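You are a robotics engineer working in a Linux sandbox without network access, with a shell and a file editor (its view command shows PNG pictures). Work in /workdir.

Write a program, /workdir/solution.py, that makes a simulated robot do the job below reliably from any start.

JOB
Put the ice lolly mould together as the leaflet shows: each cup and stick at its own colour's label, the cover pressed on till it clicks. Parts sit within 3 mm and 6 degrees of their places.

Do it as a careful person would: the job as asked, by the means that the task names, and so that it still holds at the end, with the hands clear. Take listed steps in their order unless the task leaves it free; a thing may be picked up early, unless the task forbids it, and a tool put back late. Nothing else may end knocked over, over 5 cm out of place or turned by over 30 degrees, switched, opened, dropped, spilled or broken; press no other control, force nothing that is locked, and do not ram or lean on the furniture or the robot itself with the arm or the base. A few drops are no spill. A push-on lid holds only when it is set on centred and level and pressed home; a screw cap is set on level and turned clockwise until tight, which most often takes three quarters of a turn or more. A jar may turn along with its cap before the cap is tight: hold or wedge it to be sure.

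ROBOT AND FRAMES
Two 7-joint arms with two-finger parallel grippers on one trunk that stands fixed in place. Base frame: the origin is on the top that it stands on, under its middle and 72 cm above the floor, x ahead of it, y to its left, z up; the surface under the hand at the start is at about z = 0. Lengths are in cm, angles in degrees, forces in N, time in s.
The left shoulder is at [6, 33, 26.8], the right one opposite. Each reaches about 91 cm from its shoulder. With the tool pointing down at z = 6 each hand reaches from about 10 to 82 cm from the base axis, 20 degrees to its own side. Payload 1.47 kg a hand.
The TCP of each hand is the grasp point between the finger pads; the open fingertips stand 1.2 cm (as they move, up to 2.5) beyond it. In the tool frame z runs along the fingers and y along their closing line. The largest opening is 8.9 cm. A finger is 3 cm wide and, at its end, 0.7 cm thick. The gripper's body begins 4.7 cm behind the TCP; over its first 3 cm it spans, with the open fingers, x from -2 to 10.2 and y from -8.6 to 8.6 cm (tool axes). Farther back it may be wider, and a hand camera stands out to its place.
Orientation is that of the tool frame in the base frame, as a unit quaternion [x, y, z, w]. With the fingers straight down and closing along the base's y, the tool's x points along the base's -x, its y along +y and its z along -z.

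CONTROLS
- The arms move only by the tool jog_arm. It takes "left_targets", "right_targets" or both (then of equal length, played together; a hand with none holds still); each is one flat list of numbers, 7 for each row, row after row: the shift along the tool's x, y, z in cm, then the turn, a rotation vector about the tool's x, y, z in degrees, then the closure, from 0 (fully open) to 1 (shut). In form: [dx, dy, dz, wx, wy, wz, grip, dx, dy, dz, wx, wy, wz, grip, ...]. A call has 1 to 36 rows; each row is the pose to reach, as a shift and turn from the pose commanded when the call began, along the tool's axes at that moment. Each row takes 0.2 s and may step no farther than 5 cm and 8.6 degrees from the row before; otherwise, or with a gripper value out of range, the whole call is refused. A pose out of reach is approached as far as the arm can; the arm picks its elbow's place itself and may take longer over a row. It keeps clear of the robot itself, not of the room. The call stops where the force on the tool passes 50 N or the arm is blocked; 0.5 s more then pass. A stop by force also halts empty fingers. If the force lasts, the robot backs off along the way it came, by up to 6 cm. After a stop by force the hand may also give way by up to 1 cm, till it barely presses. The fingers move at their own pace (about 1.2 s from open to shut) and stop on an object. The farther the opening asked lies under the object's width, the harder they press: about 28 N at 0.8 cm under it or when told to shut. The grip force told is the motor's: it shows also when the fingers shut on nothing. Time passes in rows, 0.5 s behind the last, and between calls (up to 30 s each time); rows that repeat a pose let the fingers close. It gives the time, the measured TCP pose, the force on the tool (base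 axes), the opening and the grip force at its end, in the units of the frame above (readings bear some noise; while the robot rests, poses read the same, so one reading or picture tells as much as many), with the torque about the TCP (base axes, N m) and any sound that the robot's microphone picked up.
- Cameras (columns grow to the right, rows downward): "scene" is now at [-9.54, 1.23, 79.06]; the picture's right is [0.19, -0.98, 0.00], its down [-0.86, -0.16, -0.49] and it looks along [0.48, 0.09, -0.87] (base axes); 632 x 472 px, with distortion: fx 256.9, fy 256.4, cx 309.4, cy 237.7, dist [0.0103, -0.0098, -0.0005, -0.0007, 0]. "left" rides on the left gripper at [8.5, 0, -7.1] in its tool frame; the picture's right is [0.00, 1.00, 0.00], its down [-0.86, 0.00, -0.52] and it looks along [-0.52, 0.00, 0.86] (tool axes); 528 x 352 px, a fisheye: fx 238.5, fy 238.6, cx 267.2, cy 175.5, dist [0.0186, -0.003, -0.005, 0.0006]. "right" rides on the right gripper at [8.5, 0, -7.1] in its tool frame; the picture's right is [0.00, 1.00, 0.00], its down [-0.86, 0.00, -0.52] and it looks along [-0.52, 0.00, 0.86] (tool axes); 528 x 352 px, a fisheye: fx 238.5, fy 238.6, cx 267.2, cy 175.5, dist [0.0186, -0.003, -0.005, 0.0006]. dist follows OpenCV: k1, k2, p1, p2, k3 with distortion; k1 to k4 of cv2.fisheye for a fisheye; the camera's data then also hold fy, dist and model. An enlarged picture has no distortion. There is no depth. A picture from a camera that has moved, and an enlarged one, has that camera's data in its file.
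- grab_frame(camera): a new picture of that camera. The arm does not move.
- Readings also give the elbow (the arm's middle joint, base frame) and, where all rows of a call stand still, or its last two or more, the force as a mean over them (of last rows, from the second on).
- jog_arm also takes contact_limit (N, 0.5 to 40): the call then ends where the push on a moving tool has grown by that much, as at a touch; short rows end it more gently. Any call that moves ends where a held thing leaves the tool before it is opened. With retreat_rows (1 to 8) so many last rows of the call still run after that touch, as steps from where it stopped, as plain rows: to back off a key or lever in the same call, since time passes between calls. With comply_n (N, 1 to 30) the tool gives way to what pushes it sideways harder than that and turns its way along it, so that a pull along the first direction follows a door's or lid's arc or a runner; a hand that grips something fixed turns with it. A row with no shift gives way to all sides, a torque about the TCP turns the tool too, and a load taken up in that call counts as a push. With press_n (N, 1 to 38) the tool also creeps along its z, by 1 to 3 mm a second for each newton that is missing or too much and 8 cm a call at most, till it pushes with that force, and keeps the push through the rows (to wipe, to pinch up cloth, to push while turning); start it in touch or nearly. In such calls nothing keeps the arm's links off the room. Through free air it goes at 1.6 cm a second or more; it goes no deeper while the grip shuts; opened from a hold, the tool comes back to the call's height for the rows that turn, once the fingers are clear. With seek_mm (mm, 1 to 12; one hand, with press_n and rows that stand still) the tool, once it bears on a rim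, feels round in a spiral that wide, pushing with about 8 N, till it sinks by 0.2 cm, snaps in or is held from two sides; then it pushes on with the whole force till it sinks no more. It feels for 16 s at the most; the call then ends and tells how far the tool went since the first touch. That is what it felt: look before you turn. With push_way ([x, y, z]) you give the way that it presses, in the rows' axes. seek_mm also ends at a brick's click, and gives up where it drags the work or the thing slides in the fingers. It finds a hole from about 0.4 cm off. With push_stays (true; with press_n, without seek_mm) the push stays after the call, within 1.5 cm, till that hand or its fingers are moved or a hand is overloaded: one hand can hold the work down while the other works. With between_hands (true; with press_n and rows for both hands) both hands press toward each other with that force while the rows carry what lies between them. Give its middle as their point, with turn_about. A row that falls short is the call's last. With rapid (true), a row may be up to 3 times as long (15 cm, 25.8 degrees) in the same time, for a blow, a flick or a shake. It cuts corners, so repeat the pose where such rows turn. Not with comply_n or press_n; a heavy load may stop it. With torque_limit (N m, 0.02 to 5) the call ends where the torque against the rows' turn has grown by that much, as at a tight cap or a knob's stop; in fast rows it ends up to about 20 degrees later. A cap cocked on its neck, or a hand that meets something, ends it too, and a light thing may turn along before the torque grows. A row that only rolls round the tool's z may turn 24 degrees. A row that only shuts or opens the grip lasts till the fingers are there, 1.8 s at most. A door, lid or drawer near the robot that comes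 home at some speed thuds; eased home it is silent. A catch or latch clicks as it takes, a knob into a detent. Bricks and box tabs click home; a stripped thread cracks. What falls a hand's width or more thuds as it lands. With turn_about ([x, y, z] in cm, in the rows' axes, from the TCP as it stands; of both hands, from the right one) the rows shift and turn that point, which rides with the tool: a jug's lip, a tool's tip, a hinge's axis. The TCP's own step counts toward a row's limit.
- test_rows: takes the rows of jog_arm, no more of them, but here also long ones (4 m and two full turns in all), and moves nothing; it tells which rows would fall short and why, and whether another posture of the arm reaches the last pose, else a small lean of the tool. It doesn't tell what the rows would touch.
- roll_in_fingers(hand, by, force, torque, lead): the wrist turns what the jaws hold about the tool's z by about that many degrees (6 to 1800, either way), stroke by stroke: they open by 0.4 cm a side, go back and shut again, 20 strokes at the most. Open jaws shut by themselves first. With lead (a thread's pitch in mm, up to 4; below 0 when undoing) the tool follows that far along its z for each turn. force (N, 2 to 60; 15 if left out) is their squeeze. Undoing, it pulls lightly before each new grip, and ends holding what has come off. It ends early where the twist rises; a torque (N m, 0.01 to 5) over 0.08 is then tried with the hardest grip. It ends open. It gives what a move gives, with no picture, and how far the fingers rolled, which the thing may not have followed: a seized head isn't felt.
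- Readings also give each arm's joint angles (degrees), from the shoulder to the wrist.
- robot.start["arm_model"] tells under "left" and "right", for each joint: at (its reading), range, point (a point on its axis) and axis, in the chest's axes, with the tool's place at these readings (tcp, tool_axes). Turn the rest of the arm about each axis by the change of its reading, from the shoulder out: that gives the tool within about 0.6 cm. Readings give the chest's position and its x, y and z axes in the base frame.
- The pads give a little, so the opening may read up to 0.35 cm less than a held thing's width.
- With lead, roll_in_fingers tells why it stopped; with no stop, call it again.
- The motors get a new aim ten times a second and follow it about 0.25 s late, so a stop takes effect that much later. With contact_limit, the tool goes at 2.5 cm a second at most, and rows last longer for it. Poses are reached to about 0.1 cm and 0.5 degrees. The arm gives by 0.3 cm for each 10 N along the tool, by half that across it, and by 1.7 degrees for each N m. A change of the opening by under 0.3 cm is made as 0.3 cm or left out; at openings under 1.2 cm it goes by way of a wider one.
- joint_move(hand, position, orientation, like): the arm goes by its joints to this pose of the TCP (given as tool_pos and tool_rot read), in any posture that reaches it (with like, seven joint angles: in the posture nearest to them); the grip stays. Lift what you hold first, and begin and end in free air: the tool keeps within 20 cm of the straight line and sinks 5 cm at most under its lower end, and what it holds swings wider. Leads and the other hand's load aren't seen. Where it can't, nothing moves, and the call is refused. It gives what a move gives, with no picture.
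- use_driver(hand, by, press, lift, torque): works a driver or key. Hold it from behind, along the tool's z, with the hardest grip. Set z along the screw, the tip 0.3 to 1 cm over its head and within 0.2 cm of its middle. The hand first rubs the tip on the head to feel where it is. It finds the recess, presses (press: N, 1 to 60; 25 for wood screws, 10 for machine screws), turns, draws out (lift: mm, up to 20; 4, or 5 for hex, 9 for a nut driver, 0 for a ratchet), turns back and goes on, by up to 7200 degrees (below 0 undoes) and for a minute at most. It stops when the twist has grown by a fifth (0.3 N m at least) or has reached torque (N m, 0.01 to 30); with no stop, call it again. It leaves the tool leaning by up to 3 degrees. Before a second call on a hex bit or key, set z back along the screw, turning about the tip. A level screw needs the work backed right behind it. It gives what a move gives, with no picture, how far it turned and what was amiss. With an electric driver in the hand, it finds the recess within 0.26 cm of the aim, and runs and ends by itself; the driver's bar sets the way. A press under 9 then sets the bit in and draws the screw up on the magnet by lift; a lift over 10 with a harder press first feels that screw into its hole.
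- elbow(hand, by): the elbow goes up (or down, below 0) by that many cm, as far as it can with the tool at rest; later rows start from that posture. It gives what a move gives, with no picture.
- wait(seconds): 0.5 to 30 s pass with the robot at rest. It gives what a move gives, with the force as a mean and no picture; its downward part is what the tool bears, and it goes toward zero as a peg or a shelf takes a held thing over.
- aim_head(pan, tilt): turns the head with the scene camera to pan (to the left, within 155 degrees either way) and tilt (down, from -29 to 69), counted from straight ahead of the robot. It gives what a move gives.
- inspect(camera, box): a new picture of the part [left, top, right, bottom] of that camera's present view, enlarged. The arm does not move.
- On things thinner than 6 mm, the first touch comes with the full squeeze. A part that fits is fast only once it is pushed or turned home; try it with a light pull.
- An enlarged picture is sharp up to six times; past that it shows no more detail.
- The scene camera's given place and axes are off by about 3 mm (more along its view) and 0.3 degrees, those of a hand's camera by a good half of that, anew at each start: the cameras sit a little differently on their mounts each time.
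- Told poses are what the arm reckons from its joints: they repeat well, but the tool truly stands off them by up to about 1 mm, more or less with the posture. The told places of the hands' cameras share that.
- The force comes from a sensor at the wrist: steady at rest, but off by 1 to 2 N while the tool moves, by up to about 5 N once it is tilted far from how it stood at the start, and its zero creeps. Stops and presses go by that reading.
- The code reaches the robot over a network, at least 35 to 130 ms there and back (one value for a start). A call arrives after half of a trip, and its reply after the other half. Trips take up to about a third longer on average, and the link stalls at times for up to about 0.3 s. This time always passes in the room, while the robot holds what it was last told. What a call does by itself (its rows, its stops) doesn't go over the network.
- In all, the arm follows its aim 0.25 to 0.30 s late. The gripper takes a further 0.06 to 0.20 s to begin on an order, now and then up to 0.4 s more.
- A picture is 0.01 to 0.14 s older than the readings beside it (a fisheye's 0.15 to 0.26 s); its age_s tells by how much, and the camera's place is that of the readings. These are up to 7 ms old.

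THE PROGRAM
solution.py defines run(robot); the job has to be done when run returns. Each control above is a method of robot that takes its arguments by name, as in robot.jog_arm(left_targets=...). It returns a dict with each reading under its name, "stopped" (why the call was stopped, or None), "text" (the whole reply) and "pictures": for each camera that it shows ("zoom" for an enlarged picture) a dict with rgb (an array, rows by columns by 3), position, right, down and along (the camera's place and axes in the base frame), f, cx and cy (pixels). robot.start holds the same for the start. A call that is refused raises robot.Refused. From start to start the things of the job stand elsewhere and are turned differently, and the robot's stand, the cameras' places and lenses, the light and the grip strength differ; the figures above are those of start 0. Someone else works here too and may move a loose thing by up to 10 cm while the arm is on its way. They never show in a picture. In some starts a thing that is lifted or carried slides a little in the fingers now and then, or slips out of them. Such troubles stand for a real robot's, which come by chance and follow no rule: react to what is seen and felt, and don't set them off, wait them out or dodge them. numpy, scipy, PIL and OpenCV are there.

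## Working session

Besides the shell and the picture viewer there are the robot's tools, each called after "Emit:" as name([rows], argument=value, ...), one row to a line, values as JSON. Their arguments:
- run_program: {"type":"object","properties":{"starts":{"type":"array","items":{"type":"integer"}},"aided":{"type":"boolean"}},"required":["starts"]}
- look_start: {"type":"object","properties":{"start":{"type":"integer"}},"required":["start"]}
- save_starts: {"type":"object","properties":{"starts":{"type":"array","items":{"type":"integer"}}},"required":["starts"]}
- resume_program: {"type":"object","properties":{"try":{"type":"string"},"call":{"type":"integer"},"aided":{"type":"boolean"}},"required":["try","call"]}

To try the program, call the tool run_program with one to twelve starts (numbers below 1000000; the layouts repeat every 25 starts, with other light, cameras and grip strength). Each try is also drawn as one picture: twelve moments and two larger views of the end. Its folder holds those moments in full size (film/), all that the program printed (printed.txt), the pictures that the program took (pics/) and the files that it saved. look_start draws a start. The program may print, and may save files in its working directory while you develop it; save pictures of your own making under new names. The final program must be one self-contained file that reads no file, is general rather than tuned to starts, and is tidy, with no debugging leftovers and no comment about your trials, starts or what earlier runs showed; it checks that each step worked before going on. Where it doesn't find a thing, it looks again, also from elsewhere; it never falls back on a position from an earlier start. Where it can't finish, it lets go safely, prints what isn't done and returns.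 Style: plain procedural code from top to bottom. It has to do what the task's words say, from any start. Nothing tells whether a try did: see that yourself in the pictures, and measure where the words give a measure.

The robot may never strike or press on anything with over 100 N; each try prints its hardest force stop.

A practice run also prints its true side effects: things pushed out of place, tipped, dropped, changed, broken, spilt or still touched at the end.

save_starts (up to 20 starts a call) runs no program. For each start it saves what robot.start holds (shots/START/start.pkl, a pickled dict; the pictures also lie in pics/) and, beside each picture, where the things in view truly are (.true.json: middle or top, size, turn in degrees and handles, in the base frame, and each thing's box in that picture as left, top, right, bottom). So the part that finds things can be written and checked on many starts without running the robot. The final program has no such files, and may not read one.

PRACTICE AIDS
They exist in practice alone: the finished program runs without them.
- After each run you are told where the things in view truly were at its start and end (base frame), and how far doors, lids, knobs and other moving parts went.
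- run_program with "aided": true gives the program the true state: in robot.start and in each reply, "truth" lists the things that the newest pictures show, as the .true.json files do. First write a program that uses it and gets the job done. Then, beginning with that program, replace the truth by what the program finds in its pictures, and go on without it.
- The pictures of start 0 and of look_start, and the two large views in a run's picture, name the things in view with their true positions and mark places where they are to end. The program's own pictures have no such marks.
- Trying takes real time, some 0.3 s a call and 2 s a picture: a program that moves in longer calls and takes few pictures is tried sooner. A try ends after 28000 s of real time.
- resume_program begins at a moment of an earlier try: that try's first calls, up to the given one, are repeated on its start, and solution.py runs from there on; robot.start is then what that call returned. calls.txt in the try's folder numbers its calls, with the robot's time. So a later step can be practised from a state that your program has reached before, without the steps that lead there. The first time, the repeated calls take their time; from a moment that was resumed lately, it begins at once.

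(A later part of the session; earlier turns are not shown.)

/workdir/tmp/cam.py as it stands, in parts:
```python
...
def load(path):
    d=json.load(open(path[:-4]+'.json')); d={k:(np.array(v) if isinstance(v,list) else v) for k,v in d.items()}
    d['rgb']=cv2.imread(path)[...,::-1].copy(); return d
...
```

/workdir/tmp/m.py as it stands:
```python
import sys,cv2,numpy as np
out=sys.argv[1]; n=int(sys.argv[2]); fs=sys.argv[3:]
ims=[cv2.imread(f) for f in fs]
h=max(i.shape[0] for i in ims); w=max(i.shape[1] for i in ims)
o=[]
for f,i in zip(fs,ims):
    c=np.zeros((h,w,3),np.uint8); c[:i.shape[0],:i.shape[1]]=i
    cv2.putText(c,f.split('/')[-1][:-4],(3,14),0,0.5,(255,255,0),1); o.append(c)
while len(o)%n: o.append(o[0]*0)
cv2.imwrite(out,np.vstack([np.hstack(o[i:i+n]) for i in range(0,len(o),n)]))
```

View /workdir/tmp/a.png

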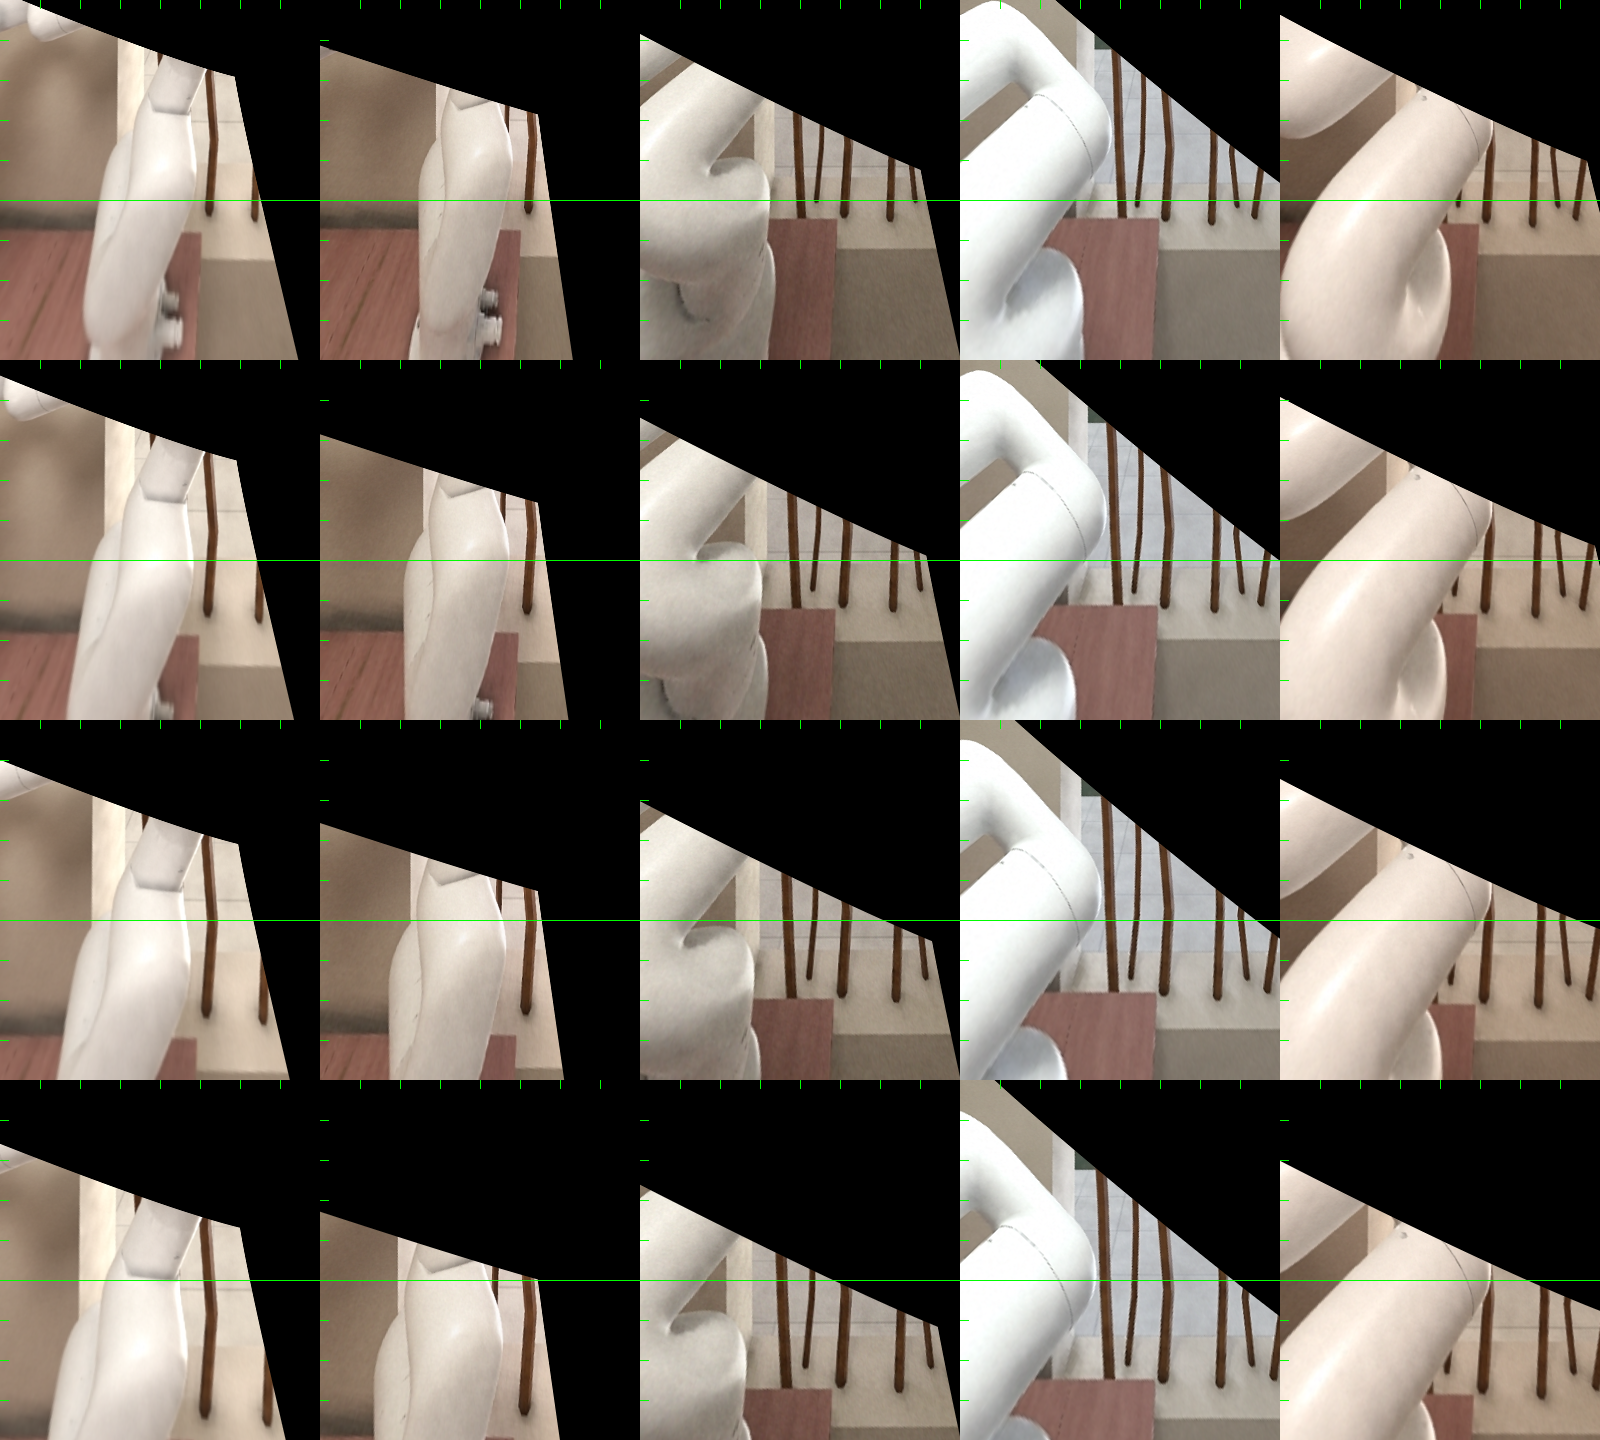

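```bash
cd /workdir; ls runs/009_start1/pics runs/008_start1/pics | head -80; cat runs/009_start1/calls.txt | cut -c1-200 | tail -30; tail -40 runs/009_start1/printed.txt | cut -c1-330; cat tmp/cam.py
```

```text
runs/008_start1/pics:
000_left.json
000_left.png
000_right.json
000_right.png
000_scene.json
000_scene.png
010_zoom.json
010_zoom.png
050_zoom.json
050_zoom.png
055_zoom.json
055_zoom.png
061_left.json
061_left.png
064_left.json
064_left.png
066_left.json
066_left.png
068_zoom.json
068_zoom.png

runs/009_start1/pics:
069_zoom.json
069_zoom.png
073_zoom.json
073_zoom.png
080_zoom.json
080_zoom.png
083_zoom.json
083_zoom.png
085_zoom.json
085_zoom.png
087_zoom.json
087_zoom.png
089_zoom.json
089_zoom.png
093_zoom.json
093_zoom.png
100_zoom.json
100_zoom.png
102_zoom.json
102_zoom.png
107_zoom.json
107_zoom.png
112_zoom.json
112_zoom.png
116_scene.json
116_scene.png
60 134.5 s jog_arm
61 134.5 s inspect
62 136.4 s jog_arm
63 136.4 s inspect
64 138.5 s jog_arm
65 138.6 s inspect
66 140.6 s jog_arm
67 140.7 s inspect
68 142.9 s joint_move
69 146.1 s jog_arm
70 146.2 s inspect
71 148.0 s jog_arm
72 150.4 s jog_arm
73 153.2 s jog_arm
74 155.4 s joint_move
75 157.4 s joint_move
76 157.5 s inspect
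77 158.9 s joint_move
78 158.9 s inspect
79 161.1 s joint_move
80 162.9 s joint_move
81 164.7 s jog_arm
82 164.8 s inspect
83 168.2 s jog_arm
84 170.0 s jog_arm
85 172.1 s jog_arm
86 172.1 s inspect
87 174.2 s joint_move
88 176.6 s joint_move
89 176.7 s grab_frame
dict_keys(['stopped', 'text', 'time_s', 'left_tool_pos', 'left_tool_rot', 'left_wrist_force', 'left_torque', 'left_grip_width', 'left_gripper_force', 'left_joint angles', 'left_elbow', 'right_tool_pos', 'right_tool_rot', 'right_wrist_force', 'right_torque', 'right_grip_width', 'right_gripper_force', 'right_joint angles', 'right_
move left [38.13  9.69  9.97] err [0.   0.01 0.09] [0. 0. 0.] F [-0.1, 0.0, -0.3] w 7.55 0.1 None [38.4, -1.8, -2.3, 142.3, -0.3, 39.5, -56.8] t 118.1
    ["left joints allow a turn about the tool's z of: [110.0, -230.0]"]
move left [38.13  9.69 21.97] err [0.   0.06 0.07] [-0.24  0.25 -0.  ] F [-0.3, 0.2, -0.1] w 0.0 22.7 None [37.7, -13.3, -1.8, 132.2, -0.2, 61.1, -57.0] t 120.5
move left [38.13  9.69 12.47] err [-0.06  0.04  0.07] [0. 0. 0.] F [-0.2, 0.2, -0.2] w 0.0 22.2 None [37.3, -5.0, -1.3, 141.0, -0.3, 44.1, -56.8] t 122.2
move left [38.13  9.69  9.97] err [ 0.02 -0.04  1.44] [-0.08 -0.08 -0.  ] F [-0.6, 0.3, 1.8] w 0.0 22.3 stopped in row 5 (left hand): the force on the tool changed by as much as was asked; the commanded pose now lies on the row's line, as far along as the tool got [37.1, -3.6, -1.1, 141.6, -0.2, 41.7, -56.8] t 124.0
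    ["left joints allow a turn about the tool's z of: [120.0, -230.0]", "stopped in row 5 (left hand): the force on the tool changed by as much as was asked; the commanded pose now lies on the row's line, as far along as the tool got"]
move left [38.13  9.69 24.97] err [-0.01  0.08 -0.03] [0.17 0.16 0.  ] F [-0.1, 0.1, -0.4] w 0.0 22.3 None [36.5, -14.7, -0.6, 128.6, -0.3, 66.2, -56.9] t 126.1
jm left [30 40 22] like [-18. -46.   1. 156.   1.  70. 163.] dq [-2.  -0.1  1.8  0.   1.4 -0.  -1.4] err [-0.01  0.   -0.03] [-0.11 -0.11  0.  ] fk [ 0.04 -0.05  0.02] None 131.1
move left [30 40 22] err [ 0.   -0.01 -0.01] [-0.11 -0.11 -0.11] F [-0.1, 0.0, 0.2] w 0.0 22.6 None [-19.7, -46.2, 2.9, 155.8, 2.3, 70.3, 161.4] t 132.6
move left [30 40 22] err [ 0.   -0.01 -0.02] [-0.11 -0.11 -0.11] F [-0.1, 0.0, 0.3] w 2.2 0.0 None [-19.7, -46.2, 2.9, 155.8, 2.3, 70.3, 161.4] t 134.5
move left [30 40 22] err [ 0.   -0.01 -0.02] [-0.11 -0.11 -0.11] F [0.0, 0.0, 0.1] w 4.47 0.0 None [-19.7, -46.2, 2.9, 155.8, 2.3, 70.3, 161.4] t 136.4
move left [30 40 22] err [ 0.   -0.01 -0.03] [-0.11 -0.11 -0.11] F [-0.1, -0.1, 0.3] w 6.67 0.1 None [-19.7, -46.2, 2.9, 155.8, 2.3, 70.3, 161.4] t 138.5
move left [30 40 22] err [ 0.   -0.01 -0.03] [-0.11 -0.11 -0.11] F [-0.2, 0.1, 0.2] w 8.88 0.0 None [-19.7, -46.2, 2.9, 155.8, 2.3, 70.3, 161.4] t 140.6
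jm right [36.2 -8.1 20. ] like [  44.  -13.   -4.  135.   -1.   58. -147.] dq [-0.7 -0.2  0.6  0.1  0.2 -0.  -0.1] err [ 0.02 -0.09  0.02] [ 0.11  0.01 -0.23] fk [-0.03  0.03  0.02] None 142.9
move right [36.2 -8.1 20. ] err [ 0.    0.   -0.02] [ 0.11  0.01 -0.23] F [0.3, -0.2, -0.6] w 2.65 0.0 None [43.3, -13.1, -3.7, 135.6, -0.9, 57.5, -146.6] t 146.1
move right [36.2 -8.1  9.3] err [ 0.   -0.02 -0.02] [ 0.11  0.01 -0.23] F [0.2, -0.5, -0.2] w 2.65 0.0 None [43.0, -1.7, -3.5, 143.8, -0.1, 37.9, -147.3] t 148.0
move right [36.2 -8.1  9.3] err [-0.01 -0.04 -0.03] [ 0.11  0.01 -0.23] F [0.2, -0.5, -0.4] w 1.0 27.7 None [43.0, -1.7, -3.6, 143.9, -0.1, 37.9, -147.3] t 150.4
move right [36.2 -8.1 20. ] err [-0.03  0.    0.05] [ 0.11  0.01 -0.23] F [0.1, -0.3, -0.9] w 1.0 28.3 None [42.5, -13.2, -2.9, 135.6, -0.7, 57.6, -146.7] t 153.2
jm right [28.   7.4 25. ] like [  59.   -3.    2.  116.    0.   66. -116.] dq [-8.5 -0.   8.4  0.1  0.5  0.1 -0.5] err [-0.02 -0.04 -0.02] [0.01 0.23 0.14] fk [-0.06 -0.05 -0.07] None 155.4
jm left [28.  17.3 30. ] like [ 36. -65. -30. 161.  22.  64. 100.] dq [-0.6  0.5  0.7 -0.1  0.8  0.2 -0.6] err [ 0.01 -0.08  0.02] [ 0.13  0.   -0.  ] fk [0.03 0.03 0.01] None 157.4
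3.40 times; it has an f, cx and cy of its own
jm left [28.  26.8 40.3] like [ 22. -57. -31. 139.  24.  91.  94.] dq [ 0.9 -0.7 -0.3  0.2 -0.6 -0.6  0.8] err [0.01 0.04 0.03] [ 0.06 -0.15  0.25] fk [ 0.02 -0.04 -0.05] None 158.9
2.18 times; it has an f, cx and cy of its own
jm left [30 40 25] like [-18. -47.   1. 151.   1.  76. 163.] dq [-1.8  0.1  1.4 -0.1  1.1  0.1 -1.2] err [-0.02  0.01 -0.02] [-0.23  0.11  0.11] fk [ 0.06 -0.    0.06] None 161.1
jm right [38.   7.4 21. ] like [  50.   10.    2.  108.   -0.   62. -125.] dq [-4.8  0.   5.1  0.  -0.8  0.1  0.6] err [-0.07 -0.    0.02] [0.01 0.23 0.14] fk [ 0.02 -0.06 -0.02] None 162.9
move right [37.98  7.4  18.3 ] err [ 0.05 -0.    0.1 ] [0.01 0.23 0.02] F [0.1, -0.5, -0.5] w 1.0 28.0 None [45.0, 11.2, 7.0, 110.6, -1.4, 58.4, -124.4] t 164.7
move right [37.98  7.4  12.  ] err [0.01 0.06 0.43] [0.01 0.23 0.02] F [0.3, -0.5, 0.8] w 1.0 27.8 stopped in row 13 (right hand): the force on the tool changed by as much as was asked; the commanded pose now lies on the row's line, as far along as the tool got [49.2, 15.8, 2.5, 114.9, -0.7, 49.4, -124.9] t 168.2
    ["right joints allow a turn about the tool's z of: [340.0, -50.0]", "stopped in row 13 (right hand): the force on the tool changed by as much as was asked; the commanded pose now lies on the row's line, as far along as the tool got"]
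move right [37.99  7.46 12.43] err [ 0.    0.   -0.01] [0. 0. 0.] F [0.5, 0.0, -0.1] w 2.67 0.0 None [49.2, 15.8, 2.5, 114.9, -0.7, 49.4, -124.9] t 170.0
move right [37.99  7.46 24.43] err [-0.07 -0.03 -0.01] [0. 0. 0.] F [-0.1, -0.6, -0.5] w 2.67 0.1 None [48.0, 8.1, 3.9, 104.4, -0.5, 67.6, -125.0] t 172.1
   truth {'name': 'green lolly stick', 'centre': [38.0, 7.5, 8.4], 'size': [2.8, 4.8, 9.2], 'yaw': -93.0, 'tilt': 0, 'foot_top_z': [3.8, 13.0]}
posture into the wall
jm right [ 25 -10  20] like [ -15.  -60.   53.  148.   44.   81. -170.] dq [ 4.2  4.  -2.3  0.7 -3.1 -3.4  3.1] err [ 0.03 -0.03  0.03] [ 0.34  0.11 -0.11] fk [-0.05 -0.01  0.02] None 174.2
[-14.98, -24.6, 46.21]
through leaflet
jm left [62 45 14] like [-13.  24.   1.  99.  -0.  56. 168.] dq [ 1.4  0.2 -1.6 -0.3  1.   0.3 -0.6] err [ 0.03 -0.03 -0.02] [-0.34  0.11  0.  ] fk [0.04 0.01 0.03] None 176.6
refused it found no way there; nothing moved [  43.   56.    0.   49.   -0.   72. -136.] [False False False False False]
   truth {'name': 'leaflet', 'centre': [62.3, 11.4, 13.3], 'size': [42.0, 19.3, 26.5], 'yaw': -91.0, 'tilt': 0, 'foot_top_z': [0.0, 26.5]}
import numpy as np, cv2, json, pickle
def load(path):
    d=json.load(open(path[:-4]+'.json')); d={k:(np.array(v) if isinstance(v,list) else v) for k,v in d.items()}
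    d['rgb']=cv2.imread(path)[...,::-1].copy(); return d
def project(pic,P):
    P=np.asarray(P,float); d=P-pic['position']
    x,y,z=d@pic['right'],d@pic['down'],d@pic['along']
    m=pic.get('model')
    if m=='fisheye':
        r=np.hypot(x,y)+1e-12; t=np.arctan2(r,z); k=pic['dist']
        s=t*(1+k[0]*t**2+k[1]*t**4+k[2]*t**6+k[3]*t**8)/r; x,y=x*s,y*s
    else:
        x,y=x/z,y/z
        if m=='radial':
            k=pic['dist']; r2=x*x+y*y; s=1+k[0]*r2+k[1]*r2**2+k[4]*r2**3
            x,y=x*s+2*k[2]*x*y+k[3]*(r2+2*x*x),y*s+k[2]*(r2+2*y*y)+2*k[3]*x*y
    return np.stack([pic['cx']+pic['f']*x,pic['cy']+pic.get('fy',pic['f'])*y],-1)
def rectify(pic,origin,u,v,nu,nv):
    a,b=np.meshgrid(np.arange(nu),np.arange(nv))
    P=np.array(origin)+a[...,None]*np.array(u)+b[...,None]*np.array(v)
    q=project(pic,P).astype(np.float32)
    return cv2.remap(pic['rgb'],q[...,0],q[...,1],cv2.INTER_CUBIC)
```

```bash
cd /workdir; python tmp/m.py tmp/a.png 4 runs/008_start1/pics/{010,050,055}_zoom.png runs/008_start1/pics/06{1,4,6}_left.png runs/009_start1/pics/{069,073,080,083,089,093,100,102,107,112}_zoom.png; cat runs/009_start1/pics/069_zoom.json; python -c "
import pickle
s=pickle.load(open('shots/0/start.pkl','rb')); print(s.keys()); print({k:(v if k!='rgb' else v.shape) for k,v in s['pictures']['left'].items()}); print(s['arm_model']['left']['range'])"
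```

```text
{"position": [-9.64, 1.17, 78.95], "right": [0.1809, -0.9835, 0.0], "down": [-0.8665, -0.1594, -0.473], "along": [0.4652, 0.0856, -0.8811], "f": 1845.3, "cx": 312.5, "cy": 399.7, "age_s": 0.034}dict_keys(['stopped', 'text', 'time_s', 'left_tool_pos', 'left_tool_rot', 'left_wrist_force', 'left_torque', 'left_grip_width', 'left_gripper_force', 'left_joint angles', 'left_elbow', 'right_tool_pos', 'right_tool_rot', 'right_wrist_force', 'right_torque', 'right_grip_width', 'right_gripper_force', 'right_joint angles', 'right_elbow', 'chest position', 'chest axes', 'head pan, tilt', 'pictures', 'arm_model'])
{'position': array([28.84, 12.02, 40.41]), 'right': array([1.7e-03, 1.0e+00, 1.0e-04]), 'down': array([ 0.8557, -0.0015,  0.5175]), 'along': array([ 5.175e-01, -8.000e-04, -8.557e-01]), 'f': 238.5, 'cx': 267.2, 'cy': 175.5, 'fy': 238.6, 'dist': array([ 0.0186, -0.003 , -0.005 ,  0.0006]), 'model': 'fisheye', 'age_s': 0.218, 'rgb': (352, 528, 3)}
[[-175.0, 175.0], [-116.0, 118.0], [-175.0, 175.0], [-3.0, 181.0], [-175.0, 175.0], [-95.0, 178.0], [-175.0, 175.0]]
```

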